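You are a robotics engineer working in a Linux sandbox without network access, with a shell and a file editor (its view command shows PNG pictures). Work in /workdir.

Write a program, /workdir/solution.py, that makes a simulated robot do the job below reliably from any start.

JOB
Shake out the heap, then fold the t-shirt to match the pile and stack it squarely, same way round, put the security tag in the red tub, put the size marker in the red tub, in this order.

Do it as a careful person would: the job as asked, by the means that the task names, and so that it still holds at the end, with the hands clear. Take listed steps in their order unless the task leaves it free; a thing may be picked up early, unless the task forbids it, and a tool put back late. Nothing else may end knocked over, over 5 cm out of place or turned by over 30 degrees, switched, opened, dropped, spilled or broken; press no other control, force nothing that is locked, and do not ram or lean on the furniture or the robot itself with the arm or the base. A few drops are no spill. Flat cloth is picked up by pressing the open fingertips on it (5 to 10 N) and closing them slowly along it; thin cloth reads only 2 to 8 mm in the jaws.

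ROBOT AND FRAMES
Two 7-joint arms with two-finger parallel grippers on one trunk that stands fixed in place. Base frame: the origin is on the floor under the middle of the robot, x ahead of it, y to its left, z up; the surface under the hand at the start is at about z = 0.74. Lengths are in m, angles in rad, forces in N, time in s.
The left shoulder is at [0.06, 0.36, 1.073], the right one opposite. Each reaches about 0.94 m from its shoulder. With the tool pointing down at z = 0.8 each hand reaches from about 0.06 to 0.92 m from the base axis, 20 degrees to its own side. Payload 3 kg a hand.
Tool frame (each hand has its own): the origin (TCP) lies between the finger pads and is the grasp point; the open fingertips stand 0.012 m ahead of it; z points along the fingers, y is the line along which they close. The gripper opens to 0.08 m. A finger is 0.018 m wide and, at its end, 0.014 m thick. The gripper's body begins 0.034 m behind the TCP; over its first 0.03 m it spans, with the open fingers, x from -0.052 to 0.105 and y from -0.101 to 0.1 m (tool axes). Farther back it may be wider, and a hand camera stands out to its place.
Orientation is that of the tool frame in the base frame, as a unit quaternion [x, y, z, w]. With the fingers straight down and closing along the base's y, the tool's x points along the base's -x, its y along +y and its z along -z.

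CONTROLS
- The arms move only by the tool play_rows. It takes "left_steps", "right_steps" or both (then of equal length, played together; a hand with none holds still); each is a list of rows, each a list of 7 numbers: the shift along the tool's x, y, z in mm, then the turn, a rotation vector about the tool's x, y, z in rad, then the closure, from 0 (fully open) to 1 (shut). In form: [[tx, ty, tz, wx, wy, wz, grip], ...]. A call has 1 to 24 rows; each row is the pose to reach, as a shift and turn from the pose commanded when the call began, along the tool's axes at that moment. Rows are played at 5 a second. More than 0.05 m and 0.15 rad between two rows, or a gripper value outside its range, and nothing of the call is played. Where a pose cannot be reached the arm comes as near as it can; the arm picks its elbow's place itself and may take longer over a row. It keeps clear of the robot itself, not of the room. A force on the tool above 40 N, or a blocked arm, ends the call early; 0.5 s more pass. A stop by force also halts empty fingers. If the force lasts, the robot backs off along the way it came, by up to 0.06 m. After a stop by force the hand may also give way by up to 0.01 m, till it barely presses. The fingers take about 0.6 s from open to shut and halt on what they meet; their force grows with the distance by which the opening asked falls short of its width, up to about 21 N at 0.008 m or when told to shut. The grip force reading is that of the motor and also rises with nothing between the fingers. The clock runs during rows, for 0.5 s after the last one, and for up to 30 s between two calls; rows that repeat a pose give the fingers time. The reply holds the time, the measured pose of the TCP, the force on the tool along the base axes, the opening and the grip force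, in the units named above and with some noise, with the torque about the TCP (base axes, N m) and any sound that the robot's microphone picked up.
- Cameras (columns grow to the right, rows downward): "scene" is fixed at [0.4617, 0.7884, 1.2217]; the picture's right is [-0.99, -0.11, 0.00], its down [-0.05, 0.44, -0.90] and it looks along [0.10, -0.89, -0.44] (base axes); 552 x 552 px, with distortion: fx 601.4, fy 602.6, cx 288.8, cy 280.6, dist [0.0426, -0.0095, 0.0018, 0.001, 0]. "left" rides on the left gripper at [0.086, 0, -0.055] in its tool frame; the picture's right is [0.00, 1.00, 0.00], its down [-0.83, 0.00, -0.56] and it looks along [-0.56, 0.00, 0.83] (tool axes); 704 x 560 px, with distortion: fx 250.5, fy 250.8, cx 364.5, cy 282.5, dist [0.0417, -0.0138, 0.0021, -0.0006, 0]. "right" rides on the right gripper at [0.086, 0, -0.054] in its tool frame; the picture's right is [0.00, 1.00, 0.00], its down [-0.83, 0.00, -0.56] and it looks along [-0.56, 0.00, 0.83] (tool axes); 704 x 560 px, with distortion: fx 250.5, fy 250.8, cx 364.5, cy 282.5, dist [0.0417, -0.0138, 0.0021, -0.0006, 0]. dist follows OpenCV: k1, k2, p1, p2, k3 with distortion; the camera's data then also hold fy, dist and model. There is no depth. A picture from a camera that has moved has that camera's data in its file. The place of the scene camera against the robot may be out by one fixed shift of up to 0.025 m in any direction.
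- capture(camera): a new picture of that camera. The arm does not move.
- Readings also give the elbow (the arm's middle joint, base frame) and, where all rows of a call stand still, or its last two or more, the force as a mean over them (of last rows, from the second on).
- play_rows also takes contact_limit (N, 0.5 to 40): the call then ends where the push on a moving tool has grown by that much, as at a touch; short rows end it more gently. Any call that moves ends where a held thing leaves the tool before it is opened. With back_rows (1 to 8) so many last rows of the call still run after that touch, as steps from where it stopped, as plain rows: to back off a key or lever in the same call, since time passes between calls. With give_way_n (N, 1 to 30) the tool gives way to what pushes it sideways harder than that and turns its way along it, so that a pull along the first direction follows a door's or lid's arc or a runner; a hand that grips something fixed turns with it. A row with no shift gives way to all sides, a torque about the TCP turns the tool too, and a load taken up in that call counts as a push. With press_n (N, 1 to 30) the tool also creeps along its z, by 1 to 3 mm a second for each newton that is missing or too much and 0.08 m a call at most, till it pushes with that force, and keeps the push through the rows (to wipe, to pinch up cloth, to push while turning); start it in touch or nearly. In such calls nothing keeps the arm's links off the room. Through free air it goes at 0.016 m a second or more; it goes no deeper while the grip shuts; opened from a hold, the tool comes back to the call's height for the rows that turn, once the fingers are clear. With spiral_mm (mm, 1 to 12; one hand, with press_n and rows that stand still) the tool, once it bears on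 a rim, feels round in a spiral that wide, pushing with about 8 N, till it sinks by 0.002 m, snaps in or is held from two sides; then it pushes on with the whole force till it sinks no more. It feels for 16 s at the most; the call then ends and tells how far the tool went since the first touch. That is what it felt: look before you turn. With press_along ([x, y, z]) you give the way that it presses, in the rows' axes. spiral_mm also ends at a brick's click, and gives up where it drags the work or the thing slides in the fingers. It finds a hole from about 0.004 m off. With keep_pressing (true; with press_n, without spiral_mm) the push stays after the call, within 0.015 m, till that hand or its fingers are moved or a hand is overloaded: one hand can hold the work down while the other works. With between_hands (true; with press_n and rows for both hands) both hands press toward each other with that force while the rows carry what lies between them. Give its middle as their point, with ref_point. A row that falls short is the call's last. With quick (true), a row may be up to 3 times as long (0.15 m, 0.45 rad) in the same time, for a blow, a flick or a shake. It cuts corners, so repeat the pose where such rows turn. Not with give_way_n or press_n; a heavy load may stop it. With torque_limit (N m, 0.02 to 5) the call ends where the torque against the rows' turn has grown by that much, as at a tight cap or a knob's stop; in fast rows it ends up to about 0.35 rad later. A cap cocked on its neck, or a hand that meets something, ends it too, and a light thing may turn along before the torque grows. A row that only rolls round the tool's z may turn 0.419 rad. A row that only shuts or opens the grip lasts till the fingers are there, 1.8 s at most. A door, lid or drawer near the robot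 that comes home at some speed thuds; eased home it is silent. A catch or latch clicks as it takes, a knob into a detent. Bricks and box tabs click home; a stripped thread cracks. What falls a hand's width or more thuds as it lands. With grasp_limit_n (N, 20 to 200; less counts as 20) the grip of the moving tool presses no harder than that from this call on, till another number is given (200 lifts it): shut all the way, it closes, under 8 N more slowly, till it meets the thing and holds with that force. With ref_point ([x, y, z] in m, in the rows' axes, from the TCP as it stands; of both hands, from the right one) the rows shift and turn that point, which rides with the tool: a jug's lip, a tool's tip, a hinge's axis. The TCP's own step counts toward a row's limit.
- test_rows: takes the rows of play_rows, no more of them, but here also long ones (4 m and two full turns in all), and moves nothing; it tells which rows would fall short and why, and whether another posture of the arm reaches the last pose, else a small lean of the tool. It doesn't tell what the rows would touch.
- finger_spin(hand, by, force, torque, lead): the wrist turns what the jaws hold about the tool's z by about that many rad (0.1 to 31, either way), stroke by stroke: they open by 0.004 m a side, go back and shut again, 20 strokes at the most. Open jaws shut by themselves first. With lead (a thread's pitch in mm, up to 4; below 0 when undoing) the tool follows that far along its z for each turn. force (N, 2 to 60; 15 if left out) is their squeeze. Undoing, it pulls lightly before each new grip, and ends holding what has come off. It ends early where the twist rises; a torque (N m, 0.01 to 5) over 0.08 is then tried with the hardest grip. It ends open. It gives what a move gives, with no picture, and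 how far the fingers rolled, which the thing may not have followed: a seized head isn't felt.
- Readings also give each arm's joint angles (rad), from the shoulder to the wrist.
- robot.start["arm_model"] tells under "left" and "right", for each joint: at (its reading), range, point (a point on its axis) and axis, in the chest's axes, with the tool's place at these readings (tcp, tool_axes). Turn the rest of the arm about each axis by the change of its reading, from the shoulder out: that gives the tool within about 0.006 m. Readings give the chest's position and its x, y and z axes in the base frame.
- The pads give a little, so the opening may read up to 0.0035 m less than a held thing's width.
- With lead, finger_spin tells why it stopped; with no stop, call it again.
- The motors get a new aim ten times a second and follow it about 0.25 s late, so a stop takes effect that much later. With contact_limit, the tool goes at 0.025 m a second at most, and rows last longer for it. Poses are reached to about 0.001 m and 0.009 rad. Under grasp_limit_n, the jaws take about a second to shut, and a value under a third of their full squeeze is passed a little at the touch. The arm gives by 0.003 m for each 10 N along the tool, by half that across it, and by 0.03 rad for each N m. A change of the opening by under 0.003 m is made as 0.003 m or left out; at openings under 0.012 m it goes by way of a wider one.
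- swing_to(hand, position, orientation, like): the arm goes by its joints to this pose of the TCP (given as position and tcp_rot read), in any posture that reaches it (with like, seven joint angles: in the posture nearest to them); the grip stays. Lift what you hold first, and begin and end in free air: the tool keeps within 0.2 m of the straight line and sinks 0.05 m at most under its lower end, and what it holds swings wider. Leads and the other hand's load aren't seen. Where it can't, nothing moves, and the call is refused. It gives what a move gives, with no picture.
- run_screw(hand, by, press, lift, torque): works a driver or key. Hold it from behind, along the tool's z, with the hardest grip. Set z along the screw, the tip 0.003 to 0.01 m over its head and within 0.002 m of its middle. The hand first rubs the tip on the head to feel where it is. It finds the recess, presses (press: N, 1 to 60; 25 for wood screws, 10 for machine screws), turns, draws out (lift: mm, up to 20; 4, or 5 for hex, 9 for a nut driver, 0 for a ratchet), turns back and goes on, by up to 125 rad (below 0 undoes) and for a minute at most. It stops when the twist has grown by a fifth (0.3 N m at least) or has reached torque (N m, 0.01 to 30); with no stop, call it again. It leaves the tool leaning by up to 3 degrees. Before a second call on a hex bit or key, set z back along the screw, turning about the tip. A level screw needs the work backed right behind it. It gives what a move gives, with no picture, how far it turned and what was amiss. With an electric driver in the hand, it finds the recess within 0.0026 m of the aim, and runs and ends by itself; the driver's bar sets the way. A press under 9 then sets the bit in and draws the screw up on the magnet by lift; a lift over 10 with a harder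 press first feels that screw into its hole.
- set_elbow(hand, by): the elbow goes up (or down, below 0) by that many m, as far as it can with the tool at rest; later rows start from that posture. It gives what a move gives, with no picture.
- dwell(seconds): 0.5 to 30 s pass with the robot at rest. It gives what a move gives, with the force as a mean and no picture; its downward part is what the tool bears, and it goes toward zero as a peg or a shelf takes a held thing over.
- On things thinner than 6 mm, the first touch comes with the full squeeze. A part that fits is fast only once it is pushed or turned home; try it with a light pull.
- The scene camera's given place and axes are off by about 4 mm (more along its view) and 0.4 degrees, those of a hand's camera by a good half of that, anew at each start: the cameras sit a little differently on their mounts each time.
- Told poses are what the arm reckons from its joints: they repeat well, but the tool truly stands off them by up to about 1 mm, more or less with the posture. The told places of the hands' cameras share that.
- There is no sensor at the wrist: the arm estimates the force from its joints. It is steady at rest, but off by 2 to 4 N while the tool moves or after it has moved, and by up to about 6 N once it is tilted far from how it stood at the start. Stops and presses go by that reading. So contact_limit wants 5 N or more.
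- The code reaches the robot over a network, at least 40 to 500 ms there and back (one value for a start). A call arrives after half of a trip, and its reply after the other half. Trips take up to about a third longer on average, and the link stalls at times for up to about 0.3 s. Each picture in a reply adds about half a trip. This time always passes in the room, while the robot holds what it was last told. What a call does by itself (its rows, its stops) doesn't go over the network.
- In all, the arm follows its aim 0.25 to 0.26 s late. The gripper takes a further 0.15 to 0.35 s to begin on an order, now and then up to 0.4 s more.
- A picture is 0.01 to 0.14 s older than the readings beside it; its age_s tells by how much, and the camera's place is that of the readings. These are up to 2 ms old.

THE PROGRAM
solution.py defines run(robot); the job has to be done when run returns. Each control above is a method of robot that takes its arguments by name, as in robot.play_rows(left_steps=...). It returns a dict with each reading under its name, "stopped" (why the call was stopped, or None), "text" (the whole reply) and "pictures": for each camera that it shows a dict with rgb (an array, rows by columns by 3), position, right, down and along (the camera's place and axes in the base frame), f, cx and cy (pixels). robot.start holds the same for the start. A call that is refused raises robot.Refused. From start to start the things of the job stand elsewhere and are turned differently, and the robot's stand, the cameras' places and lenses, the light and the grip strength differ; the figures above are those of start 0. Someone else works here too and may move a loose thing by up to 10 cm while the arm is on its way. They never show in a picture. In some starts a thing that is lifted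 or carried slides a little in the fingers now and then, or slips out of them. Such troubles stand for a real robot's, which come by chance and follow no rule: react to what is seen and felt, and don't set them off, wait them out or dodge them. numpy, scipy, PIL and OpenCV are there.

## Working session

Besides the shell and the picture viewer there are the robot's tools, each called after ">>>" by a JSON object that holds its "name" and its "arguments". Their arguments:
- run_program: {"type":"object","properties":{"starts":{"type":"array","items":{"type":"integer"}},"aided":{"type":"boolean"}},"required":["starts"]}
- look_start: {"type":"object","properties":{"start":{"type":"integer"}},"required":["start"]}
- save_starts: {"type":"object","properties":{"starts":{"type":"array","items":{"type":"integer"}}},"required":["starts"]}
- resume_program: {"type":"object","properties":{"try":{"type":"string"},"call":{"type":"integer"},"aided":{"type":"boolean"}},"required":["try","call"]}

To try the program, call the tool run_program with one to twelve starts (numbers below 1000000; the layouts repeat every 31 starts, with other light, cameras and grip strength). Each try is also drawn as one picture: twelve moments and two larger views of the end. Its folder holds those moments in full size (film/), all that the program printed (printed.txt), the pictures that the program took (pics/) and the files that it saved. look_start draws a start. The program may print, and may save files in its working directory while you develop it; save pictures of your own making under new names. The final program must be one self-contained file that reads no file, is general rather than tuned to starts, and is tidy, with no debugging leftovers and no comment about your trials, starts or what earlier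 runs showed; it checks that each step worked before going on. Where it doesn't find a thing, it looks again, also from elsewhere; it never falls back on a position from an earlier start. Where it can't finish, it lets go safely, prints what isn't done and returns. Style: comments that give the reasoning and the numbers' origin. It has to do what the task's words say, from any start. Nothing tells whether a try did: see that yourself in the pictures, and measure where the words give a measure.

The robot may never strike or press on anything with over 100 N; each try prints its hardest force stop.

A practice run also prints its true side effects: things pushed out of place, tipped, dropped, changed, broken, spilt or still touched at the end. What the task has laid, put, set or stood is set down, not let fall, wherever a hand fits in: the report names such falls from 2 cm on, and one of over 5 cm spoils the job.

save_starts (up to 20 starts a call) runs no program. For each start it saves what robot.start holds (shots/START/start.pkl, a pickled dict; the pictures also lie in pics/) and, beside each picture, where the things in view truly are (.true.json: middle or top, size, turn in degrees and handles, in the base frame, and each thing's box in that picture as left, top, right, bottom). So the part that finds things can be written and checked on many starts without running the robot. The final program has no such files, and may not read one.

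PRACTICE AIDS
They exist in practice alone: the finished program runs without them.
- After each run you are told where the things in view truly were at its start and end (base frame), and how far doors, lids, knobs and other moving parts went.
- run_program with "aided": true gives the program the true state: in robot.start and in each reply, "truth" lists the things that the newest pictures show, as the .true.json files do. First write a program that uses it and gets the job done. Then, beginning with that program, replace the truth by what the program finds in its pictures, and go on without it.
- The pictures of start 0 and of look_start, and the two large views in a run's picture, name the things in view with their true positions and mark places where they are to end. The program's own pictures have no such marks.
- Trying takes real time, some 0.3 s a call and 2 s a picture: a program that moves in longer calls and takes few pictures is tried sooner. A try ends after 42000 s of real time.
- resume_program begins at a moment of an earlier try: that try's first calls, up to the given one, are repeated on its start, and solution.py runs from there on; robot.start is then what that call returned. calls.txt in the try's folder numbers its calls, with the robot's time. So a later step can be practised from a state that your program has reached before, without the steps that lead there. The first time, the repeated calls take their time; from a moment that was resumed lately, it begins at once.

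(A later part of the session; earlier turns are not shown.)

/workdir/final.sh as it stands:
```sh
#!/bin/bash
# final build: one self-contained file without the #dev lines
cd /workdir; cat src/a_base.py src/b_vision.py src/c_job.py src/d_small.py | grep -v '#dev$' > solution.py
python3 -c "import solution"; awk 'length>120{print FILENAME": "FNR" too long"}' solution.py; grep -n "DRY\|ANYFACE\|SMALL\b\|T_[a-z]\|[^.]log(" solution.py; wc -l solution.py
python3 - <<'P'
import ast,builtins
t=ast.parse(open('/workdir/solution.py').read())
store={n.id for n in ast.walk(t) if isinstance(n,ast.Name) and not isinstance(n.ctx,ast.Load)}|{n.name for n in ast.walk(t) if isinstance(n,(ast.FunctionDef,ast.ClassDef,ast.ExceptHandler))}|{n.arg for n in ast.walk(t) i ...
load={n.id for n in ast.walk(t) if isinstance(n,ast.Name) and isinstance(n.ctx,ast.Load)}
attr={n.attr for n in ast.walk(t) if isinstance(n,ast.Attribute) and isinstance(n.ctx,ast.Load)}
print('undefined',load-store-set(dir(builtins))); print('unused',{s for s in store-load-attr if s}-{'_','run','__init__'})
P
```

>>> {"name": "run_program", "arguments": {"starts": [62,44,58,38], "aided": true}}

```text
start 62: the program ran to its end; ended at 138 s after 94 calls; force stops 0; side effects: none; picture: runs/054_start62/film.png
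truly, at the start (base frame, m): blue t-shirt middle [0.651, 0.367, 0.77], its own corners (two of the hem, then the upper outer ends) [[0.722, 0.375, 0.742], [0.667, 0.369, 0.741], [0.615, 0.469, 0.741], [0.711, 0.292, 0.741]], the middle of its top edge [0.564, 0.394, 0.744], 20% lying open; security tag middle [0.487, -0.125, 0.749], turned 162.0 degrees; red tub top [0.598, -0.12, 0.743], turned -91.0 degrees; size marker middle [0.468, -0.172, 0.75], turned -82.0 degrees; rim block pack middle [0.545, -0.499, 0.802], turned -85.0 degrees; folded blue t-shirt middle [0.577, 0.088, 0.771], turned -82.0 degrees; lint sheet pack middle [0.615, -0.499, 0.807], turned -86.0 degrees; folded blue t-shirt middle [0.589, 0.098, 0.75], turned -84.0 degrees; lint sheet pack middle [0.545, -0.582, 0.807], turned -86.0 degrees; red tub middle [0.598, -0.12, 0.762], turned -91.0 degrees; rim block pack middle [0.615, -0.582, 0.802], turned -94.0 degrees; display hook middle [0.735, -0.44, 0.807], turned -90.0 degrees; display hook middle [0.735, -0.5, 0.807], turned -90.0 degrees
truly, at the end (base frame, m): blue t-shirt middle [0.651, 0.367, 0.77], its own corners (two of the hem, then the upper outer ends) [[0.722, 0.375, 0.742], [0.667, 0.369, 0.741], [0.615, 0.469, 0.741], [0.711, 0.292, 0.741]], the middle of its top edge [0.564, 0.394, 0.744], 20% lying open; security tag middle [0.576, -0.132, 0.753], turned -90.0 degrees; red tub top [0.598, -0.12, 0.743], turned -91.0 degrees; size marker middle [0.617, -0.125, 0.754], turned -90.0 degrees; rim block pack middle [0.545, -0.499, 0.802], turned -85.0 degrees; red tub middle [0.598, -0.12, 0.762], turned -91.0 degrees; lint sheet pack middle [0.615, -0.499, 0.807], turned -86.0 degrees; lint sheet pack middle [0.545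, -0.582, 0.807], turned -86.0 degrees; rim block pack middle [0.615, -0.582, 0.802], turned -94.0 degrees; display hook middle [0.735, -0.44, 0.807], turned -90.0 degrees

start 44: the program ran to its end; ended at 151 s after 92 calls; force stops 0; side effects: none; picture: runs/054_start44/film.png
truly, at the start (base frame, m): blue t-shirt middle [0.669, 0.293, 0.77], its own corners (two of the hem, then the upper outer ends) [[0.598, 0.285, 0.742], [0.653, 0.291, 0.741], [0.705, 0.191, 0.741], [0.609, 0.368, 0.741]], the middle of its top edge [0.755, 0.266, 0.744], 20% lying open; security tag middle [0.596, -0.206, 0.749], turned -172.0 degrees; red tub top [0.626, -0.321, 0.743], turned 93.0 degrees; size marker middle [0.482, -0.253, 0.75], turned -22.0 degrees; red tub middle [0.626, -0.321, 0.762], turned 93.0 degrees; folded blue t-shirt middle [0.583, -0.065, 0.771], turned -84.0 degrees; rim block pack middle [0.545, -0.599, 0.802], turned -85.0 degrees; folded blue t-shirt middle [0.594, -0.057, 0.75], turned -87.0 degrees; lint sheet pack middle [0.615, -0.599, 0.807], turned -86.0 degrees; lint sheet pack middle [0.545, -0.682, 0.807], turned -85.0 degrees; display hook middle [0.735, -0.54, 0.807], turned -90.0 degrees; rim block pack middle [0.615, -0.682, 0.802], turned -94.0 degrees
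truly, at the end (base frame, m): blue t-shirt middle [0.669, 0.293, 0.77], its own corners (two of the hem, then the upper outer ends) [[0.598, 0.285, 0.742], [0.653, 0.291, 0.741], [0.705, 0.191, 0.741], [0.609, 0.368, 0.741]], the middle of its top edge [0.755, 0.266, 0.744], 20% lying open; security tag middle [0.626, -0.321, 0.753], turned -175.0 degrees; red tub top [0.626, -0.321, 0.743], turned 93.0 degrees; size marker middle [0.588, -0.333, 0.754], turned -92.0 degrees; red tub middle [0.626, -0.321, 0.762], turned 93.0 degrees; folded blue t-shirt middle [0.583, -0.065, 0.771], turned -84.0 degrees; folded blue t-shirt middle [0.594, -0.057, 0.75], turned -87.0 degrees; rim block pack middle [0.545, -0.599, 0.802], turned -85.0 degrees; lint sheet pack middle [0.615, -0.599, 0.807], turned -86.0 degrees

start 58: the program ran to its end; ended at 132 s after 96 calls; force stops 0; side effects: none; picture: runs/054_start58/film.png
truly, at the start (base frame, m): blue t-shirt middle [0.651, 0.468, 0.77], its own corners (two of the hem, then the upper outer ends) [[0.722, 0.476, 0.742], [0.666, 0.469, 0.741], [0.615, 0.569, 0.741], [0.711, 0.392, 0.741]], the middle of its top edge [0.564, 0.494, 0.744], 20% lying open; security tag middle [0.518, -0.095, 0.749], turned -92.0 degrees; red tub top [0.647, 0.01, 0.743], turned -88.0 degrees; size marker middle [0.548, -0.036, 0.75], turned -142.0 degrees; folded blue t-shirt middle [0.575, 0.213, 0.771], turned -82.0 degrees; folded blue t-shirt middle [0.586, 0.224, 0.75], turned -84.0 degrees; lint sheet pack middle [0.615, -0.399, 0.807], turned -86.0 degrees; rim block pack middle [0.545, -0.399, 0.802], turned -85.0 degrees; display hook middle [0.735, -0.34, 0.807], turned -90.0 degrees; display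 hook middle [0.735, -0.4, 0.807], turned -90.0 degrees; lint sheet pack middle [0.545, -0.482, 0.807], turned -85.0 degrees; rim block pack middle [0.615, -0.482, 0.802], turned -94.0 degrees; red tub middle [0.647, 0.01, 0.762], turned -88.0 degrees; display hook middle [0.735, -0.46, 0.807], turned -90.0 degrees; clothes basket middle [0.858, 0.074, 0.765], turned -89.0 degrees
truly, at the end (base frame, m): blue t-shirt middle [0.651, 0.468, 0.77], its own corners (two of the hem, then the upper outer ends) [[0.722, 0.476, 0.742], [0.666, 0.469, 0.741], [0.615, 0.569, 0.741], [0.711, 0.392, 0.741]], the middle of its top edge [0.564, 0.494, 0.744], 20% lying open; security tag middle [0.62, 0.004, 0.753], turned -91.0 degrees; red tub top [0.647, 0.01, 0.743], turned -88.0 degrees; size marker middle [0.661, 0.008, 0.754], turned 180.0 degrees; rim block pack middle [0.545, -0.399, 0.802], turned -85.0 degrees; lint sheet pack middle [0.615, -0.399, 0.807], turned -86.0 degrees; lint sheet pack middle [0.545, -0.482, 0.807], turned -85.0 degrees; rim block pack middle [0.615, -0.482, 0.802], turned -94.0 degrees; folded blue t-shirt middle [0.575, 0.213, 0.771], turned -82.0 degrees; display hook middle [0.735, -0.34, 0.807], turned -90.0 degrees; folded blue t-shirt middle [0.586, 0.224, 0.75], turned -84.0 degrees; display hook middle [0.735, -0.4, 0.807], turned -90.0 degrees; display hook middle [0.735, -0.46, 0.807], turned -90.0 degrees

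start 38: the program ran to its end; ended at 144 s after 89 calls; force stops 0; side effects: none; picture: runs/054_start38/film.png
truly, at the start (base frame, m): blue t-shirt middle [0.651, 0.318, 0.77], its own corners (two of the hem, then the upper outer ends) [[0.722, 0.326, 0.742], [0.666, 0.319, 0.741], [0.615, 0.419, 0.741], [0.711, 0.242, 0.741]], the middle of its top edge [0.564, 0.344, 0.744], 20% lying open; security tag middle [0.465, -0.202, 0.749], turned -98.0 degrees; red tub top [0.581, -0.146, 0.743], turned -92.0 degrees; size marker middle [0.5, -0.256, 0.75], turned -177.0 degrees; folded blue t-shirt middle [0.571, 0.037, 0.771], turned -82.0 degrees; folded blue t-shirt middle [0.583, 0.047, 0.75], turned -85.0 degrees; red tub middle [0.581, -0.146, 0.762], turned -92.0 degrees; rim block pack middle [0.545, -0.549, 0.802], turned -85.0 degrees; lint sheet pack middle [0.615, -0.549, 0.807], turned -86.0 degrees
truly, at the end (base frame, m): blue t-shirt middle [0.651, 0.318, 0.77], its own corners (two of the hem, then the upper outer ends) [[0.722, 0.326, 0.742], [0.666, 0.319, 0.741], [0.615, 0.419, 0.741], [0.711, 0.242, 0.741]], the middle of its top edge [0.564, 0.344, 0.744], 20% lying open; security tag middle [0.579, -0.14, 0.753], turned -178.0 degrees; red tub top [0.581, -0.146, 0.743], turned -92.0 degrees; size marker middle [0.565, -0.168, 0.754], turned 178.0 degrees; red tub middle [0.581, -0.146, 0.762], turned -92.0 degrees; rim block pack middle [0.545, -0.549, 0.802], turned -85.0 degrees; lint sheet pack middle [0.615, -0.549, 0.807], turned -86.0 degrees; folded blue t-shirt middle [0.571, 0.037, 0.771], turned -82.0 degrees; lint sheet pack middle [0.545, -0.632, 0.807], turned -85.0 degrees
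```

```bash
cd /workdir && for d in runs/054*; do echo == $d; grep " y \|refused\|FAIL\|STOP\|MISHAP\|pick\|Trace" $d/log.txt | cut -c1-150; grep -A1 "'hand': 'left'" $d/moves.txt | head -2 | cut -c1-160; grep -c "out of reach" $d/moves.txt; grep "out of reach" $d/moves.txt | cut -c1-220; done
```

```text
== runs/054_start38
[   5.8s c7 r6] y 0.476 -0.07 0.17
[  84.3s c53 r64] pick security tag [ 0.465 -0.203] ([0.465, -0.202, 0.749], -98.0) yaw 2.98 slant 0.0 -0.2 0.069
[ 113.0s c72 r91] pick size marker [ 0.499 -0.255] ([0.5, -0.256, 0.75], -177.0) yaw 1.57 slant 0.0 0 0.042
10 18.0 {'hand': 'left'} | l n0 [0.3691, 0.586, 0.8602] gap 0.0799 F [-1.7, 1.5, -0.5] q [-2.627, 1.183, 1.121, 2.857, -0.571, 0.166, -2.773]
11 19.9 {} | l n6 [0.3695, 0.5414, 0.7637] gap 0.0799 F [-2.7, 1.7, 1.5] q [-2.358, 1.276, 0.761, 2.798, -0.672, -0.084, -2.897] | r n6 [0.3693, 0.4111, 0.7645]
0
== runs/054_start44
[   7.4s c7 r7] y 0.441 -0.07 0.2
[  13.1s c9 r11] refused left
[  93.4s c53 r70] pick security tag [ 0.597 -0.212] ([0.596, -0.206, 0.749], -172.0) yaw 1.57 slant 0.0 0.2 0.07
[ 108.8s c60 r83] STOP stopped in row 8 (right hand): the force on the tool changed by as much as was asked; the commanded pose now l
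[ 120.7s c72 r94] pick size marker [ 0.482 -0.256] ([0.482, -0.253, 0.75], -22.0) yaw 1.19 slant 0.0 0 0.042
10 19.7 {'hand': 'left'} | l n0 [0.3681, 0.5707, 0.8601] gap 0.08 F [0.7, 1.9, 2.5] q [-2.623, 1.175, 1.091, 2.889, -0.656, 0.129, -2.709]
11 22.3 {} | l n6 [0.3691, 0.5157, 0.764] gap 0.08 F [1.1, 1.5, 3.4] q [-2.246, 1.271, 0.611, 2.728, -1.293, -0.188, -2.356] | r n6 [0.3694, 0.3656, 0.7635] gap
0
== runs/054_start58
[   7.5s c7 r7] y 0.476 0.07 0.17
[  76.8s c52 r61] pick security tag [ 0.518 -0.099] ([0.518, -0.095, 0.749], -92.0) yaw 1.53 slant 0.0 0 0.043
[ 102.2s c75 r89] pick size marker [ 0.547 -0.039] ([0.548, -0.036, 0.75], -142.0) yaw 0.64 slant 0.0 0 0.043
10 18.7 {'hand': 'left'} | l n0 [0.3743, 0.5866, 0.8596] gap 0.0799 F [-2.0, 0.5, -1.4] q [-2.604, 1.19, 1.108, 2.843, -0.621, 0.155, -2.723]
11 20.5 {} | l n6 [0.3748, 0.5413, 0.7648] gap 0.0799 F [-2.4, 1.4, -1.3] q [-2.339, 1.283, 0.756, 2.782, -0.724, -0.093, -2.84] | r n6 [0.3751, 0.4101, 0.7647]
0
== runs/054_start62
[   4.5s c5 r4] y 0.447 -0.07 0.2
[  76.8s c50 r62] pick security tag [ 0.485 -0.13 ] ([0.487, -0.125, 0.749], 162.0) yaw -0.34 slant 0.0 0 0.035
[  81.6s c52 r65] STOP stopped in row 8 (right hand): the force on the tool changed by as much as was asked; the commanded pose now l
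[  81.6s c52 r65] MISHAP the hand met something above the security tag
[  86.5s c58 r71] pick security tag [ 0.485 -0.13 ] ([0.487, -0.125, 0.749], 162.0) yaw -0.1 slant 0.25 0.2 0.043
[ 111.0s c77 r94] pick size marker [ 0.467 -0.176] ([0.468, -0.172, 0.75], -82.0) yaw 0.12 slant 0.0 0 0.043
8 15.3 {'hand': 'left'} | l n0 [0.3734, 0.5571, 0.8597] gap 0.0801 F [3.1, -1.0, -0.4] q [-2.587, 1.176, 1.054, 2.899, -0.747, 0.089, -2.635]
9 17.6 {} | l n6 [0.3738, 0.5218, 0.7637] gap 0.0801 F [1.9, -2.8, 3.1] q [-2.267, 1.286, 0.641, 2.735, -1.189, -0.162, -2.447] | r n6 [0.374, 0.3727, 0.7642] g
0
```

```bash
cd /workdir && ./final.sh && cp solution.py dev/final_055.py && mkdir -p dev/src_055 && cp src/*.py dev/src_055/
```

```text
1487 solution.py
undefined set()
unused set()
```

>>> {"name": "run_program", "arguments": {"starts": [373,375,379,381,382,385,387,388,392,393,396,398]}}

```text
start 373: the program ran to its end; ended at 300 s after 152 calls; force stops 0; side effects: none; picture: runs/055_start373/film.png
truly, at the start (base frame, m): blue t-shirt middle [0.669, 0.393, 0.77], its own corners (two of the hem, then the upper outer ends) [[0.598, 0.385, 0.742], [0.653, 0.391, 0.741], [0.705, 0.291, 0.741], [0.609, 0.468, 0.741]], the middle of its top edge [0.756, 0.366, 0.744], 20% lying open; security tag middle [0.482, -0.1, 0.749], turned -159.0 degrees; red tub top [0.653, -0.163, 0.743], turned -90.0 degrees; size marker middle [0.545, -0.14, 0.75], turned 71.0 degrees; folded blue t-shirt middle [0.571, 0.076, 0.771], turned -96.0 degrees; folded blue t-shirt middle [0.581, 0.073, 0.75], turned -98.0 degrees; rim block pack middle [0.545, -0.499, 0.802], turned -85.0 degrees; lint sheet pack middle [0.615, -0.499, 0.807], turned -86.0 degrees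; lint sheet pack middle [0.545, -0.582, 0.807], turned -86.0 degrees; red tub middle [0.653, -0.163, 0.762], turned -90.0 degrees; display hook middle [0.735, -0.44, 0.807], turned -90.0 degrees; rim block pack middle [0.615, -0.582, 0.802], turned -94.0 degrees; clothes basket middle [0.867, -0.017, 0.765], turned -94.0 degrees; display hook middle [0.735, -0.5, 0.807], turned -90.0 degrees
truly, at the end (base frame, m): blue t-shirt middle [0.568, 0.085, 0.796], its own corners (two of the hem, then the upper outer ends) [[0.665, 0.107, 0.802], [0.648, 0.029, 0.799], [0.584, 0.106, 0.793], [0.565, 0.16, 0.783]], the middle of its top edge [0.675, 0.093, 0.791], 26% lying open; security tag middle [0.653, -0.155, 0.753], turned -152.0 degrees; red tub top [0.653, -0.163, 0.743], turned -90.0 degrees; size marker middle [0.615, -0.155, 0.754], turned 90.0 degrees; rim block pack middle [0.545, -0.499, 0.802], turned -85.0 degrees; lint sheet pack middle [0.615, -0.499, 0.807], turned -86.0 degrees; red tub middle [0.653, -0.163, 0.762], turned -90.0 degrees; lint sheet pack middle [0.545, -0.582, 0.807], turned -86.0 degrees; rim block pack middle [0.615, -0.582, 0.802], turned -94.0 degrees; display hook middle [0.735, -0.44, 0.807], turned -90.0 degrees

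start 375: the program ran to its end; ended at 2213 s after 906 calls; force stops 0; side effects: none; picture: runs/055_start375/film.png
truly, at the start (base frame, m): blue t-shirt middle [0.668, 0.493, 0.77], its own corners (two of the hem, then the upper outer ends) [[0.598, 0.485, 0.742], [0.653, 0.491, 0.741], [0.705, 0.391, 0.741], [0.609, 0.568, 0.741]], the middle of its top edge [0.755, 0.466, 0.744], 20% lying open; security tag middle [0.533, -0.047, 0.749], turned 75.0 degrees; red tub top [0.65, -0.057, 0.743], turned -85.0 degrees; size marker middle [0.549, -0.12, 0.75], turned -116.0 degrees; folded blue t-shirt middle [0.576, 0.174, 0.771], turned -79.0 degrees; rim block pack middle [0.545, -0.399, 0.802], turned -85.0 degrees; lint sheet pack middle [0.615, -0.399, 0.807], turned -86.0 degrees; folded blue t-shirt middle [0.587, 0.186, 0.75], turned -82.0 degrees; display hook middle [0.735, -0.34, 0.807], turned -90.0 degrees; red tub middle [0.65, -0.057, 0.762], turned -85.0 degrees; lint sheet pack middle [0.545, -0.482, 0.807], turned -85.0 degrees; display hook middle [0.735, -0.4, 0.807], turned -90.0 degrees; rim block pack middle [0.615, -0.482, 0.802], turned -94.0 degrees; display hook middle [0.735, -0.46, 0.807], turned -90.0 degrees
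truly, at the end (base frame, m): blue t-shirt middle [0.586, 0.177, 0.793], its own corners (two of the hem, then the upper outer ends) [[0.649, 0.272, 0.784], [0.67, 0.174, 0.797], [0.608, 0.12, 0.782], [0.532, 0.21, 0.783]], the middle of its top edge [0.692, 0.183, 0.792], 29% lying open; security tag middle [0.648, -0.046, 0.753], turned -4.0 degrees; red tub top [0.65, -0.057, 0.743], turned -85.0 degrees; size marker middle [0.641, -0.073, 0.754], turned -174.0 degrees; rim block pack middle [0.545, -0.399, 0.802], turned -85.0 degrees; lint sheet pack middle [0.615, -0.399, 0.807], turned -86.0 degrees; lint sheet pack middle [0.545, -0.482, 0.807], turned -85.0 degrees; rim block pack middle [0.615, -0.482, 0.802], turned -94.0 degrees; display hook middle [0.735, -0.34, 0.807], turned -90.0 degrees; folded blue t-shirt middle [0.576, 0.174, 0.771], turned -79.0 degrees; display hook middle [0.735, -0.4, 0.807], turned -90.0 degrees; red tub middle [0.65, -0.057, 0.762], turned -85.0 degrees; folded blue t-shirt middle [0.587, 0.186, 0.75], turned -82.0 degrees; display hook middle [0.735, -0.46, 0.807], turned -90.0 degrees
Beginning again because the shirt does not lie squarely on the pile.
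Beginning again because the collar does not show in the middle on top.
Beginning again because the shirt does not lie squarely on the pile.
Beginning again because the shirt is not folded in half.
Not done as asked: the shirt does not lie squarely on the pile.

start 379: the program ran to its end; ended at 543 s after 228 calls; force stops 0; side effects: none; picture: runs/055_start379/film.png
truly, at the start (base frame, m): blue t-shirt middle [0.651, 0.317, 0.77], its own corners (two of the hem, then the upper outer ends) [[0.722, 0.325, 0.742], [0.667, 0.319, 0.741], [0.615, 0.419, 0.741], [0.711, 0.242, 0.741]], the middle of its top edge [0.564, 0.344, 0.744], 20% lying open; security tag middle [0.465, -0.202, 0.749], turned -98.0 degrees; red tub top [0.581, -0.146, 0.743], turned -92.0 degrees; size marker middle [0.5, -0.256, 0.75], turned -177.0 degrees; folded blue t-shirt middle [0.571, 0.036, 0.771], turned -82.0 degrees; rim block pack middle [0.545, -0.549, 0.802], turned -85.0 degrees; lint sheet pack middle [0.615, -0.549, 0.807], turned -86.0 degrees; folded blue t-shirt middle [0.583, 0.047, 0.75], turned -85.0 degrees; display hook middle [0.735, -0.49, 0.807], turned -90.0 degrees; lint sheet pack middle [0.545, -0.632, 0.807], turned -86.0 degrees; red tub middle [0.581, -0.146, 0.762], turned -92.0 degrees; rim block pack middle [0.615, -0.632, 0.802], turned -94.0 degrees; display hook middle [0.735, -0.55, 0.807], turned -90.0 degrees
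truly, at the end (base frame, m): blue t-shirt middle [0.561, 0.034, 0.795], its own corners (two of the hem, then the upper outer ends) [[0.617, 0.073, 0.79], [0.644, -0.014, 0.798], [0.58, 0.054, 0.789], [0.6, 0.041, 0.783]], the middle of its top edge [0.66, 0.04, 0.79], 28% lying open; security tag middle [0.586, -0.135, 0.753], turned 177.0 degrees; red tub top [0.581, -0.146, 0.743], turned -92.0 degrees; size marker middle [0.567, -0.17, 0.754], turned 173.0 degrees; red tub middle [0.581, -0.146, 0.762], turned -92.0 degrees; rim block pack middle [0.545, -0.549, 0.802], turned -85.0 degrees; lint sheet pack middle [0.615, -0.549, 0.807], turned -86.0 degrees; folded blue t-shirt middle [0.571, 0.036, 0.771], turned -82.0 degrees; lint sheet pack middle [0.545, -0.632, 0.807], turned -86.0 degrees

start 381: the program ran to its end; ended at 1392 s after 673 calls; force stops 0; side effects: none; picture: runs/055_start381/film.png
truly, at the start (base frame, m): blue t-shirt middle [0.668, 0.493, 0.77], its own corners (two of the hem, then the upper outer ends) [[0.598, 0.485, 0.742], [0.653, 0.491, 0.741], [0.705, 0.391, 0.741], [0.609, 0.568, 0.741]], the middle of its top edge [0.755, 0.466, 0.744], 20% lying open; security tag middle [0.509, -0.033, 0.749], turned 153.0 degrees; red tub top [0.636, -0.013, 0.743], turned -88.0 degrees; size marker middle [0.552, -0.113, 0.75], turned -162.0 degrees; lint sheet pack middle [0.615, -0.399, 0.807], turned -86.0 degrees; folded blue t-shirt middle [0.578, 0.187, 0.771], turned -84.0 degrees; rim block pack middle [0.545, -0.399, 0.802], turned -85.0 degrees; display hook middle [0.735, -0.34, 0.807], turned -90.0 degrees; folded blue t-shirt middle [0.59, 0.195, 0.75], turned -87.0 degrees; display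 hook middle [0.735, -0.4, 0.807], turned -90.0 degrees; rim block pack middle [0.615, -0.482, 0.802], turned -94.0 degrees; lint sheet pack middle [0.545, -0.482, 0.807], turned -85.0 degrees; display hook middle [0.735, -0.46, 0.807], turned -90.0 degrees; red tub middle [0.636, -0.013, 0.762], turned -88.0 degrees; clothes basket middle [0.877, 0.115, 0.765], turned -91.0 degrees
truly, at the end (base frame, m): blue t-shirt middle [0.563, 0.185, 0.793], its own corners (two of the hem, then the upper outer ends) [[0.643, 0.243, 0.783], [0.665, 0.142, 0.799], [0.561, 0.226, 0.793], [0.508, 0.213, 0.782]], the middle of its top edge [0.671, 0.183, 0.783], 28% lying open; security tag middle [0.618, -0.025, 0.753], turned -84.0 degrees; red tub top [0.636, -0.013, 0.743], turned -88.0 degrees; size marker middle [0.662, -0.016, 0.754], turned 173.0 degrees; rim block pack middle [0.545, -0.399, 0.802], turned -85.0 degrees; lint sheet pack middle [0.615, -0.399, 0.807], turned -86.0 degrees; lint sheet pack middle [0.545, -0.482, 0.807], turned -85.0 degrees; rim block pack middle [0.615, -0.482, 0.802], turned -94.0 degrees; display hook middle [0.735, -0.34, 0.807], turned -90.0 degrees; folded blue t-shirt middle [0.578, 0.187, 0.771], turned -84.0 degrees; display hook middle [0.735, -0.4, 0.807], turned -90.0 degrees; folded blue t-shirt middle [0.59, 0.195, 0.75], turned -87.0 degrees; red tub middle [0.636, -0.013, 0.762], turned -88.0 degrees; display hook middle [0.735, -0.46, 0.807], turned -90.0 degrees
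Beginning again because the shirt does not lie squarely on the pile.
Beginning again because the shirt does not lie squarely on the pile.

start 382: the program ran to its end; ended at 1041 s after 481 calls; force stops 0; side effects: none; picture: runs/055_start382/film.png
truly, at the start (base frame, m): blue t-shirt middle [0.651, 0.367, 0.77], its own corners (two of the hem, then the upper outer ends) [[0.722, 0.375, 0.742], [0.667, 0.369, 0.741], [0.615, 0.469, 0.741], [0.711, 0.292, 0.741]], the middle of its top edge [0.564, 0.394, 0.744], 20% lying open; security tag middle [0.521, -0.099, 0.749], turned -72.0 degrees; red tub top [0.642, -0.144, 0.743], turned -90.0 degrees; size marker middle [0.463, -0.094, 0.75], turned -151.0 degrees; folded blue t-shirt middle [0.557, 0.06, 0.771], turned -89.0 degrees; folded blue t-shirt middle [0.567, 0.063, 0.75], turned -92.0 degrees; rim block pack middle [0.545, -0.499, 0.802], turned -85.0 degrees; lint sheet pack middle [0.615, -0.499, 0.807], turned -86.0 degrees; lint sheet pack middle [0.545, -0.582, 0.807], turned -86.0 degrees; red tub middle [0.642, -0.144, 0.762], turned -90.0 degrees; rim block pack middle [0.615, -0.582, 0.802], turned -94.0 degrees; display hook middle [0.735, -0.44, 0.807], turned -90.0 degrees
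truly, at the end (base frame, m): blue t-shirt middle [0.549, 0.055, 0.795], its own corners (two of the hem, then the upper outer ends) [[0.652, 0.089, 0.783], [0.64, 0.015, 0.793], [0.573, 0.088, 0.79], [0.589, 0.07, 0.782]], the middle of its top edge [0.651, 0.059, 0.792], 25% lying open; security tag middle [0.62, -0.152, 0.753], turned -90.0 degrees; red tub top [0.642, -0.144, 0.743], turned -90.0 degrees; size marker middle [0.665, -0.146, 0.754], turned 59.0 degrees; rim block pack middle [0.545, -0.499, 0.802], turned -85.0 degrees; lint sheet pack middle [0.615, -0.499, 0.807], turned -86.0 degrees; red tub middle [0.642, -0.144, 0.762], turned -90.0 degrees; lint sheet pack middle [0.545, -0.582, 0.807], turned -86.0 degrees; rim block pack middle [0.615, -0.582, 0.802], turned -94.0 degrees; display hook middle [0.735, -0.44, 0.807], turned -90.0 degrees
Beginning again because the shirt does not lie squarely on the pile.

start 385: the program ran to its end; ended at 1791 s after 723 calls; force stops 1, the hardest at 47 N; side effects: none; picture: runs/055_start385/film.png
truly, at the start (base frame, m): blue t-shirt middle [0.669, 0.293, 0.77], its own corners (two of the hem, then the upper outer ends) [[0.598, 0.285, 0.742], [0.653, 0.291, 0.741], [0.705, 0.191, 0.741], [0.609, 0.368, 0.741]], the middle of its top edge [0.755, 0.266, 0.744], 20% lying open; security tag middle [0.596, -0.206, 0.749], turned -172.0 degrees; red tub top [0.626, -0.321, 0.743], turned 93.0 degrees; size marker middle [0.482, -0.253, 0.75], turned -22.0 degrees; rim block pack middle [0.545, -0.599, 0.802], turned -85.0 degrees; folded blue t-shirt middle [0.583, -0.065, 0.771], turned -84.0 degrees; lint sheet pack middle [0.615, -0.599, 0.807], turned -86.0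 degrees; red tub middle [0.626, -0.321, 0.762], turned 93.0 degrees; folded blue t-shirt middle [0.594, -0.057, 0.75], turned -87.0 degrees; display hook middle [0.735, -0.54, 0.807], turned -90.0 degrees; lint sheet pack middle [0.545, -0.682, 0.807], turned -85.0 degrees; rim block pack middle [0.615, -0.682, 0.802], turned -94.0 degrees; display hook middle [0.735, -0.6, 0.807], turned -90.0 degrees; display hook middle [0.735, -0.66, 0.807], turned -90.0 degrees
truly, at the end (base frame, m): blue t-shirt middle [0.575, -0.07, 0.795], its own corners (two of the hem, then the upper outer ends) [[0.668, -0.008, 0.783], [0.651, -0.11, 0.789], [0.624, -0.089, 0.782], [0.612, -0.042, 0.782]], the middle of its top edge [0.684, -0.059, 0.783], 27% lying open; security tag middle [0.623, -0.324, 0.753], turned -163.0 degrees; red tub top [0.626, -0.321, 0.743], turned 93.0 degrees; size marker middle [0.639, -0.297, 0.754], turned 2.0 degrees; red tub middle [0.626, -0.321, 0.762], turned 93.0 degrees; folded blue t-shirt middle [0.583, -0.065, 0.771], turned -84.0 degrees; folded blue t-shirt middle [0.594, -0.057, 0.75], turned -87.0 degrees; rim block pack middle [0.545, -0.599, 0.802], turned -85.0 degrees; lint sheet pack middle [0.615, -0.599, 0.807], turned -86.0 degrees
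Beginning again because the shirt does not lie squarely on the pile.
Beginning again because the shirt does not lie squarely on the pile.
Beginning again because stopped in row 6 (right hand): the force on the tool passed its limit at 47 N (the readings are from after the stop) (hand on the other arm); the commanded pose is now the measured one.

start 387: the program ran to its end; ended at 565 s after 259 calls; force stops 0; side effects: none; picture: runs/055_start387/film.png
truly, at the start (base frame, m): blue t-shirt middle [0.651, 0.467, 0.77], its own corners (two of the hem, then the upper outer ends) [[0.722, 0.475, 0.742], [0.667, 0.469, 0.741], [0.615, 0.569, 0.741], [0.711, 0.392, 0.741]], the middle of its top edge [0.564, 0.494, 0.744], 20% lying open; security tag middle [0.467, -0.043, 0.749], turned -159.0 degrees; red tub top [0.595, -0.041, 0.743], turned -89.0 degrees; size marker middle [0.456, -0.1, 0.75], turned -1.0 degrees; folded blue t-shirt middle [0.57, 0.149, 0.771], turned -85.0 degrees; folded blue t-shirt middle [0.582, 0.157, 0.75], turned -87.0 degrees; lint sheet pack middle [0.615, -0.399, 0.807], turned -86.0 degrees; rim block pack middle [0.545, -0.399, 0.802], turned -85.0 degrees; display hook middle [0.735, -0.34, 0.807], turned -90.0 degrees; red tub middle [0.595, -0.041, 0.762], turned -89.0 degrees; display hook middle [0.735, -0.4, 0.807], turned -90.0 degrees; lint sheet pack middle [0.545, -0.482, 0.807], turned -86.0 degrees; rim block pack middle [0.615, -0.482, 0.802], turned -94.0 degrees; clothes basket middle [0.873, 0.069, 0.765], turned -87.0 degrees; display hook middle [0.735, -0.46, 0.807], turned -90.0 degrees
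truly, at the end (base frame, m): blue t-shirt middle [0.557, 0.155, 0.795], its own corners (two of the hem, then the upper outer ends) [[0.609, 0.176, 0.79], [0.644, 0.123, 0.801], [0.6, 0.165, 0.783], [0.595, 0.206, 0.783]], the middle of its top edge [0.656, 0.169, 0.786], 26% lying open; security tag middle [0.571, -0.052, 0.753], turned -92.0 degrees; red tub top [0.595, -0.041, 0.743], turned -89.0 degrees; size marker middle [0.622, -0.047, 0.754], turned 0.0 degrees; rim block pack middle [0.545, -0.399, 0.802], turned -85.0 degrees; lint sheet pack middle [0.615, -0.399, 0.807], turned -86.0 degrees; lint sheet pack middle [0.545, -0.482, 0.807], turned -86.0 degrees; rim block pack middle [0.615, -0.482, 0.802], turned -94.0 degrees; red tub middle [0.595, -0.041, 0.762], turned -89.0 degrees; display hook middle [0.735, -0.34, 0.807], turned -90.0 degrees; display hook middle [0.735, -0.4, 0.807], turned -90.0 degrees; folded blue t-shirt middle [0.57, 0.149, 0.771], turned -85.0 degrees; display hook middle [0.735, -0.46, 0.807], turned -90.0 degrees; folded blue t-shirt middle [0.582, 0.157, 0.75], turned -87.0 degrees

start 388: the program ran to its end; ended at 1363 s after 596 calls; force stops 0; side effects: none; picture: runs/055_start388/film.png
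truly, at the start (base frame, m): blue t-shirt middle [0.651, 0.467, 0.77], its own corners (two of the hem, then the upper outer ends) [[0.722, 0.475, 0.742], [0.667, 0.469, 0.741], [0.615, 0.569, 0.741], [0.711, 0.392, 0.741]], the middle of its top edge [0.564, 0.494, 0.744], 20% lying open; security tag middle [0.464, -0.008, 0.749], turned 67.0 degrees; red tub top [0.634, -0.034, 0.743], turned -94.0 degrees; size marker middle [0.484, -0.105, 0.75], turned 106.0 degrees; folded blue t-shirt middle [0.571, 0.157, 0.771], turned -93.0 degrees; folded blue t-shirt middle [0.581, 0.157, 0.75], turned -96.0 degrees; rim block pack middle [0.545, -0.399, 0.802], turned -85.0 degrees; lint sheet pack middle [0.615, -0.399, 0.807], turned -86.0 degrees; red tub middle [0.634, -0.034, 0.762], turned -94.0 degrees; lint sheet pack middle [0.545, -0.482, 0.807], turned -86.0 degrees; display hook middle [0.735, -0.34, 0.807], turned -90.0 degrees; rim block pack middle [0.615, -0.482, 0.802], turned -94.0 degrees
truly, at the end (base frame, m): blue t-shirt middle [0.557, 0.158, 0.794], its own corners (two of the hem, then the upper outer ends) [[0.631, 0.197, 0.783], [0.643, 0.109, 0.798], [0.594, 0.175, 0.789], [0.593, 0.166, 0.783]], the middle of its top edge [0.666, 0.144, 0.783], 29% lying open; security tag middle [0.622, -0.025, 0.753], turned 85.0 degrees; red tub top [0.634, -0.034, 0.743], turned -94.0 degrees; size marker middle [0.66, -0.045, 0.754], turned 86.0 degrees; rim block pack middle [0.545, -0.399, 0.802], turned -85.0 degrees; lint sheet pack middle [0.615, -0.399, 0.807], turned -86.0 degrees; lint sheet pack middle [0.545, -0.482, 0.807], turned -86.0 degrees; rim block pack middle [0.615, -0.482, 0.802], turned -94.0 degrees; display hook middle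 [0.735, -0.34, 0.807], turned -90.0 degrees; display hook middle [0.735, -0.4, 0.807], turned -90.0 degrees; red tub middle [0.634, -0.034, 0.762], turned -94.0 degrees; folded blue t-shirt middle [0.571, 0.157, 0.771], turned -93.0 degrees; display hook middle [0.735, -0.46, 0.807], turned -90.0 degrees; folded blue t-shirt middle [0.581, 0.157, 0.75], turned -96.0 degrees
Beginning again because the shirt does not lie squarely on the pile.
Beginning again because the collar does not show in the middle on top.

start 392: the program ran to its end; ended at 1411 s after 626 calls; force stops 0; side effects: none; picture: runs/055_start392/film.png
truly, at the start (base frame, m): blue t-shirt middle [0.651, 0.417, 0.77], its own corners (two of the hem, then the upper outer ends) [[0.722, 0.425, 0.742], [0.667, 0.419, 0.741], [0.615, 0.519, 0.741], [0.711, 0.342, 0.741]], the middle of its top edge [0.564, 0.444, 0.744], 20% lying open; security tag middle [0.513, -0.127, 0.749], turned 34.0 degrees; red tub top [0.654, -0.072, 0.743], turned -91.0 degrees; size marker middle [0.476, -0.061, 0.75], turned 10.0 degrees; folded blue t-shirt middle [0.587, 0.129, 0.771], turned -86.0 degrees; lint sheet pack middle [0.615, -0.449, 0.807], turned -86.0 degrees; rim block pack middle [0.545, -0.449, 0.802], turned -85.0 degrees; display hook middle [0.735, -0.39, 0.807], turned -90.0 degrees; folded blue t-shirt middle [0.599, 0.136, 0.75], turned -89.0 degrees; display hook middle [0.735, -0.45, 0.807], turned -90.0 degrees; lint sheet pack middle [0.545, -0.532, 0.807], turned -86.0 degrees; rim block pack middle [0.615, -0.532, 0.802], turned -94.0 degrees; red tub middle [0.654, -0.072, 0.762], turned -91.0 degrees; display hook middle [0.735, -0.51, 0.807], turned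 -90.0 degrees; clothes basket middle [0.879, 0.043, 0.765], turned -91.0 degrees
truly, at the end (base frame, m): blue t-shirt middle [0.571, 0.13, 0.794], its own corners (two of the hem, then the upper outer ends) [[0.66, 0.161, 0.783], [0.654, 0.098, 0.788], [0.575, 0.16, 0.794], [0.6, 0.109, 0.784]], the middle of its top edge [0.686, 0.135, 0.783], 28% lying open; security tag middle [0.64, -0.07, 0.753], turned 86.0 degrees; red tub top [0.654, -0.072, 0.743], turned -91.0 degrees; size marker middle [0.682, -0.074, 0.754], turned 1.0 degrees; rim block pack middle [0.545, -0.449, 0.802], turned -85.0 degrees; lint sheet pack middle [0.615, -0.449, 0.807], turned -86.0 degrees; lint sheet pack middle [0.545, -0.532, 0.807], turned -86.0 degrees; rim block pack middle [0.615, -0.532, 0.802], turned -94.0 degrees; red tub middle [0.654, -0.072, 0.762], turned -91.0 degrees; display hook middle [0.735, -0.39, 0.807], turned -90.0 degrees; display hook middle [0.735, -0.45, 0.807], turned -90.0 degrees; folded blue t-shirt middle [0.587, 0.129, 0.771], turned -86.0 degrees
Beginning again because the shirt does not lie squarely on the pile.
Beginning again because the shirt does not lie squarely on the pile.

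start 393: the program ran to its end; ended at 519 s after 223 calls; force stops 0; side effects: none; picture: runs/055_start393/film.png
truly, at the start (base frame, m): blue t-shirt middle [0.651, 0.468, 0.77], its own corners (two of the hem, then the upper outer ends) [[0.722, 0.476, 0.742], [0.666, 0.469, 0.741], [0.615, 0.569, 0.741], [0.711, 0.392, 0.741]], the middle of its top edge [0.564, 0.494, 0.744], 20% lying open; security tag middle [0.536, -0.096, 0.751], turned -78.0 degrees; red tub top [0.653, -0.063, 0.743], turned -8.0 degrees; size marker middle [0.46, -0.021, 0.75], turned -93.0 degrees; lint sheet pack middle [0.615, -0.399, 0.807], turned -86.0 degrees; display hook middle [0.735, -0.34, 0.807], turned -90.0 degrees; rim block pack middle [0.545, -0.399, 0.802], turned -85.0 degrees; folded blue t-shirt middle [0.571, 0.152, 0.771], turned -91.0 degrees; red tub middle [0.653, -0.063, 0.762], turned -8.0 degrees; display hook middle [0.735, -0.4, 0.807], turned -90.0 degrees; folded blue t-shirt middle [0.581, 0.154, 0.75], turned -94.0 degrees; lint sheet pack middle [0.545, -0.482, 0.807], turned -85.0 degrees; rim block pack middle [0.615, -0.482, 0.802], turned -94.0 degrees; display hook middle [0.735, -0.46, 0.807], turned -90.0 degrees
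truly, at the end (base frame, m): blue t-shirt middle [0.57, 0.151, 0.795], its own corners (two of the hem, then the upper outer ends) [[0.675, 0.18, 0.783], [0.653, 0.105, 0.798], [0.566, 0.177, 0.799], [0.613, 0.149, 0.784]], the middle of its top edge [0.68, 0.152, 0.783], 27% lying open; security tag middle [0.657, -0.066, 0.755], turned 80.0 degrees; red tub top [0.653, -0.063, 0.743], turned -8.0 degrees; size marker middle [0.627, -0.077, 0.754], turned -10.0 degrees; rim block pack middle [0.545, -0.399, 0.802], turned -85.0 degrees; lint sheet pack middle [0.615, -0.399, 0.807], turned -86.0 degrees; lint sheet pack middle [0.545, -0.482, 0.807], turned -85.0 degrees; rim block pack middle [0.615, -0.482, 0.802], turned -94.0 degrees; display hook middle [0.735, -0.34, 0.807], turned -90.0 degrees; display hook middle [0.735, -0.4, 0.807], turned -90.0 degrees; red tub middle [0.653, -0.063, 0.762], turned -8.0 degrees; folded blue t-shirt middle [0.571, 0.152, 0.771], turned -92.0 degrees; display hook middle [0.735, -0.46, 0.807], turned -90.0 degrees; folded blue t-shirt middle [0.581, 0.154, 0.75], turned -94.0 degrees

start 396: the program ran to its end; ended at 509 s after 219 calls; force stops 0; side effects: none; picture: runs/055_start396/film.png
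truly, at the start (base frame, m): blue t-shirt middle [0.651, 0.467, 0.77], its own corners (two of the hem, then the upper outer ends) [[0.722, 0.475, 0.742], [0.667, 0.469, 0.741], [0.615, 0.569, 0.741], [0.711, 0.392, 0.741]], the middle of its top edge [0.564, 0.494, 0.744], 20% lying open; security tag middle [0.507, -0.062, 0.751], turned -78.0 degrees; red tub top [0.636, -0.083, 0.743], turned -176.0 degrees; size marker middle [0.46, -0.044, 0.75], turned -134.0 degrees; folded blue t-shirt middle [0.563, 0.152, 0.771], turned -92.0 degrees; folded blue t-shirt middle [0.573, 0.153, 0.75], turned -95.0 degrees; red tub middle [0.636, -0.083, 0.762], turned -176.0 degrees; rim block pack middle [0.545, -0.399, 0.802], turned -85.0 degrees; lint sheet pack middle [0.615, -0.399, 0.807], turned -86.0 degrees; display hook middle [0.735, -0.34, 0.807], turned -90.0 degrees; clothes basket middle [0.873, 0.069, 0.765], turned -96.0 degrees; lint sheet pack middle [0.545, -0.482, 0.807], turned -86.0 degrees; display hook middle [0.735, -0.4, 0.807], turned -90.0 degrees; rim block pack middle [0.615, -0.482, 0.802], turned -94.0 degrees
truly, at the end (base frame, m): blue t-shirt middle [0.556, 0.145, 0.794], its own corners (two of the hem, then the upper outer ends) [[0.644, 0.153, 0.783], [0.635, 0.113, 0.786], [0.547, 0.171, 0.795], [0.588, 0.19, 0.789]], the middle of its top edge [0.669, 0.147, 0.784], 27% lying open; security tag middle [0.637, -0.087, 0.755], turned -85.0 degrees; red tub top [0.636, -0.083, 0.743], turned -176.0 degrees; size marker middle [0.633, -0.046, 0.754], turned -87.0 degrees; rim block pack middle [0.545, -0.399, 0.802], turned -85.0 degrees; lint sheet pack middle [0.615, -0.399, 0.807], turned -86.0 degrees; lint sheet pack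 middle [0.545, -0.482, 0.807], turned -86.0 degrees; rim block pack middle [0.615, -0.482, 0.802], turned -94.0 degrees; red tub middle [0.636, -0.083, 0.762], turned -176.0 degrees; display hook middle [0.735, -0.34, 0.807], turned -90.0 degrees; display hook middle [0.735, -0.4, 0.807], turned -90.0 degrees; folded blue t-shirt middle [0.563, 0.15, 0.771], turned -92.0 degrees; display hook middle [0.735, -0.46, 0.807], turned -90.0 degrees; folded blue t-shirt middle [0.573, 0.152, 0.75], turned -94.0 degrees

start 398: the program ran to its end; ended at 1043 s after 435 calls; force stops 0; side effects: none; picture: runs/055_start398/film.png
truly, at the start (base frame, m): blue t-shirt middle [0.669, 0.393, 0.77], its own corners (two of the hem, then the upper outer ends) [[0.598, 0.385, 0.742], [0.653, 0.391, 0.741], [0.705, 0.291, 0.741], [0.609, 0.468, 0.741]], the middle of its top edge [0.756, 0.366, 0.744], 20% lying open; security tag middle [0.52, -0.115, 0.749], turned 163.0 degrees; red tub top [0.646, -0.145, 0.743], turned -93.0 degrees; size marker middle [0.513, -0.183, 0.75], turned -146.0 degrees; folded blue t-shirt middle [0.58, 0.04, 0.771], turned -89.0 degrees; folded blue t-shirt middle [0.59, 0.044, 0.75], turned -91.0 degrees; red tub middle [0.646, -0.145, 0.762], turned -93.0 degrees; rim block pack middle [0.545, -0.499, 0.802], turned -85.0 degrees; lint sheet pack middle [0.615, -0.499, 0.807], turned -86.0 degrees; display hook middle [0.735, -0.44, 0.807], turned -90.0 degrees; lint sheet pack middle [0.545, -0.582, 0.807], turned -86.0 degrees; rim block pack middle [0.615, -0.582, 0.802], turned -94.0 degrees; display hook middle [0.735, -0.5, 0.807], turned -90.0 degrees; clothes basket middle [0.876, 0.006, 0.765], turned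 -97.0 degrees; display hook middle [0.735, -0.56, 0.807], turned -90.0 degrees
truly, at the end (base frame, m): blue t-shirt middle [0.575, 0.035, 0.794], its own corners (two of the hem, then the upper outer ends) [[0.662, 0.074, 0.783], [0.668, -0.023, 0.794], [0.582, 0.075, 0.801], [0.604, 0.054, 0.782]], the middle of its top edge [0.687, 0.026, 0.783], 29% lying open; security tag middle [0.648, -0.148, 0.753], turned 179.0 degrees; red tub top [0.645, -0.148, 0.743], turned -91.0 degrees; size marker middle [0.609, -0.157, 0.754], turned 170.0 degrees; rim block pack middle [0.545, -0.499, 0.802], turned -85.0 degrees; lint sheet pack middle [0.615, -0.499, 0.807], turned -86.0 degrees; red tub middle [0.645, -0.148, 0.762], turned -91.0 degrees; lint sheet pack middle [0.545, -0.582, 0.807], turned -86.0 degrees; rim block pack middle [0.615, -0.582, 0.802], turned -94.0 degrees; display hook middle [0.735, -0.44, 0.807], turned -90.0 degrees; folded blue t-shirt middle [0.58, 0.04, 0.771], turned -89.0 degrees
Beginning again because the shirt does not lie squarely on the pile.
```

```bash
cd /workdir/dev && cat fin.py fin5.py && python3 fin.py 055 && python3 fin5.py 055
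```

```text
import sys,glob,re,json; sys.path.insert(0,'/workdir/dev'); sys.path.insert(0,'/workdir')
from seq import *
def pic(f):
    p=json.load(open(f[:-4]+'.json')); p['rgb']=cv2.imread(f)[...,::-1].copy(); return p
def lefts(d): return sorted(glob.glob(d+'/pics/*_left.png'))
def checks(d,P):
    L=lefts(d); out=[]
    for a,b in zip(L,L[1:]):
        pa,pb=[json.load(open(f[:-4]+'.json'))['position'] for f in(a,b)]
        if abs(pb[1]-P[1])<0.04 and pb[2]<1.06 and abs(pa[1]-P[1])<0.04: out.append((a,b))
    return out
def top(f,P,z=0.80,txt=''):
    v=S.TopView(pic(f),np.array(P[:2]),(0.17,0.15),z,0.0008,P[2]); im=np.clip(v.rgb*(150/np.percentile(v.rgb,80)),0,255).astype(np.uint8)
    b=v.blobs(v.blue(),0.01)[0]; q=(v.xy[b]-P[:2])@v.axes.T*1000
    im=np.ascontiguousarray(im[::-1,::-1]); H,W=im.shape[:2]
    for m,c in((0,(255,255,0)),(0.025,(255,0,0))):
        cv2.rectangle(im,(int(W/2-(0.0945+m)/.0008),int(H/2-(0.1145+m)/.0008)),(int(W/2+(0.0945+m)/.0008),int(H/2+(0.1145+m)/.0008)),c,1)
    cv2.putText(im,txt+f" x{q[:,0].min():.0f}..{q[:,0].max():.0f} y{q[:,1].min():.0f}..{q[:,1].max():.0f}",(4,18),0,0.55,(255,255,255),2)
    return im
if __name__=='__main__':
    ims=[]
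    for d in sorted(glob.glob(f'/workdir/runs/{sys.argv[1]}_start*')):
        st=d.split('start')[1]; P=pile_truth(st); C=checks(d,P)
        for k,(a,b) in enumerate(C):
            if (k==len(C)-1)==(len(sys.argv)<3): ims.append(top(a,P,txt=st))
    while len(ims)%4: ims.append(ims[0]*0)
    save('o.png',np.vstack([np.hstack(ims[k:k+4]) for k in range(0,len(ims),4)]))
from fin import *
for run in sys.argv[1].split(','):
  for d in sorted(glob.glob(f'/workdir/runs/{run}_start*')):
    st=d.split('start')[1]; P=pile_truth(st); L=lefts(d); pos=lambda f:json.load(open(f[:-4]+'.json'))['position']
    for a,b in checks(d,P):
        j=L.index(a)-1
        while abs(pos(L[j])[1]-P[1])>0.04: j-=1
        pile=S.find_pile(pic(L[j]))
        v=S.TopView(pic(a),pile.centre,(0.2,0.2),0.795); pts=v.xy[v.blobs(v.blue(),0.02)[0]]; box=S.Box(pts)
        x,y=(pts-pile.centre)@pile.along,(pts-pile.centre)@pile.across
        by=np.array([-x.min()-pile.long/2,x.max()-pile.long/2,y.max()-pile.wide/2,-y.min()-pile.wide/2])*1000
        fr,seam=S.front_neckline(pic(b),pile.centre+0.07*pile.along,pile.along,0.807); ast=seam-pile.centre-0.042*pile.along
        print(f"{run}:{st} pile {pile.long*1e3:.0f}x{pile.wide*1e3:.0f} near/far/left/right {by.round().astype(int)} box {box.long*1e3:.0f}x{box.wide*1e3:.0f} rot {np.degrees(S.wrap(4*(S.bearing(box.along)-S.bearing(pile.along)))/4):.0f} fill {len(pts)*4e-6/box.long/box.wide:.2f} seam {ast@pile.along*1e3:.0f},{ast@pile.across*1e3:.0f} {fr:.3f}")
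055:373 pile 238x188 near/far/left/right [ -4 -26 -13  -3] box 208x172 rot -1 fill 0.93 seam -11,0 0.085
055:373 pile 214x179 near/far/left/right [ 3 16  2 -3] box 232x178 rot -1 fill 0.92 seam 8,21 0.085
055:375 pile 237x220 near/far/left/right [  0 -26 -29 -11] box 203x169 rot -7 fill 0.93 seam -13,-13 0.108
055:375 pile 213x174 near/far/left/right [-4 22 21 14] box 231x209 rot -1 fill 0.90 seam 16,-20 0.101
055:375 pile 213x175 near/far/left/right [ 0 11  3 16] box 223x189 rot -3 fill 0.92 seam 6,-26 0.101
055:375 pile 213x175 near/far/left/right [-4 27 22  5] box 234x199 rot -2 fill 0.87 seam 36,-4 0.025
055:375 pile 212x175 near/far/left/right [-4 28 25 18] box 232x210 rot 6 fill 0.87 seam 18,-4 0.106
055:379 pile 212x175 near/far/left/right [-15   6  -3  -2] box 204x169 rot 1 fill 0.93 seam 12,7 0.098
055:379 pile 212x176 near/far/left/right [11 -2  2 10] box 221x188 rot 0 fill 0.93 seam -1,6 0.088Traceback (most recent call last):
  File "/workdir/dev/fin5.py", line 9, in <module>
    v=S.TopView(pic(a),pile.centre,(0.2,0.2),0.795); pts=v.xy[v.blobs(v.blue(),0.02)[0]]; box=S.Box(pts)
                       ^^^^^^^^^^^
AttributeError: 'NoneType' object has no attribute 'centre'
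```

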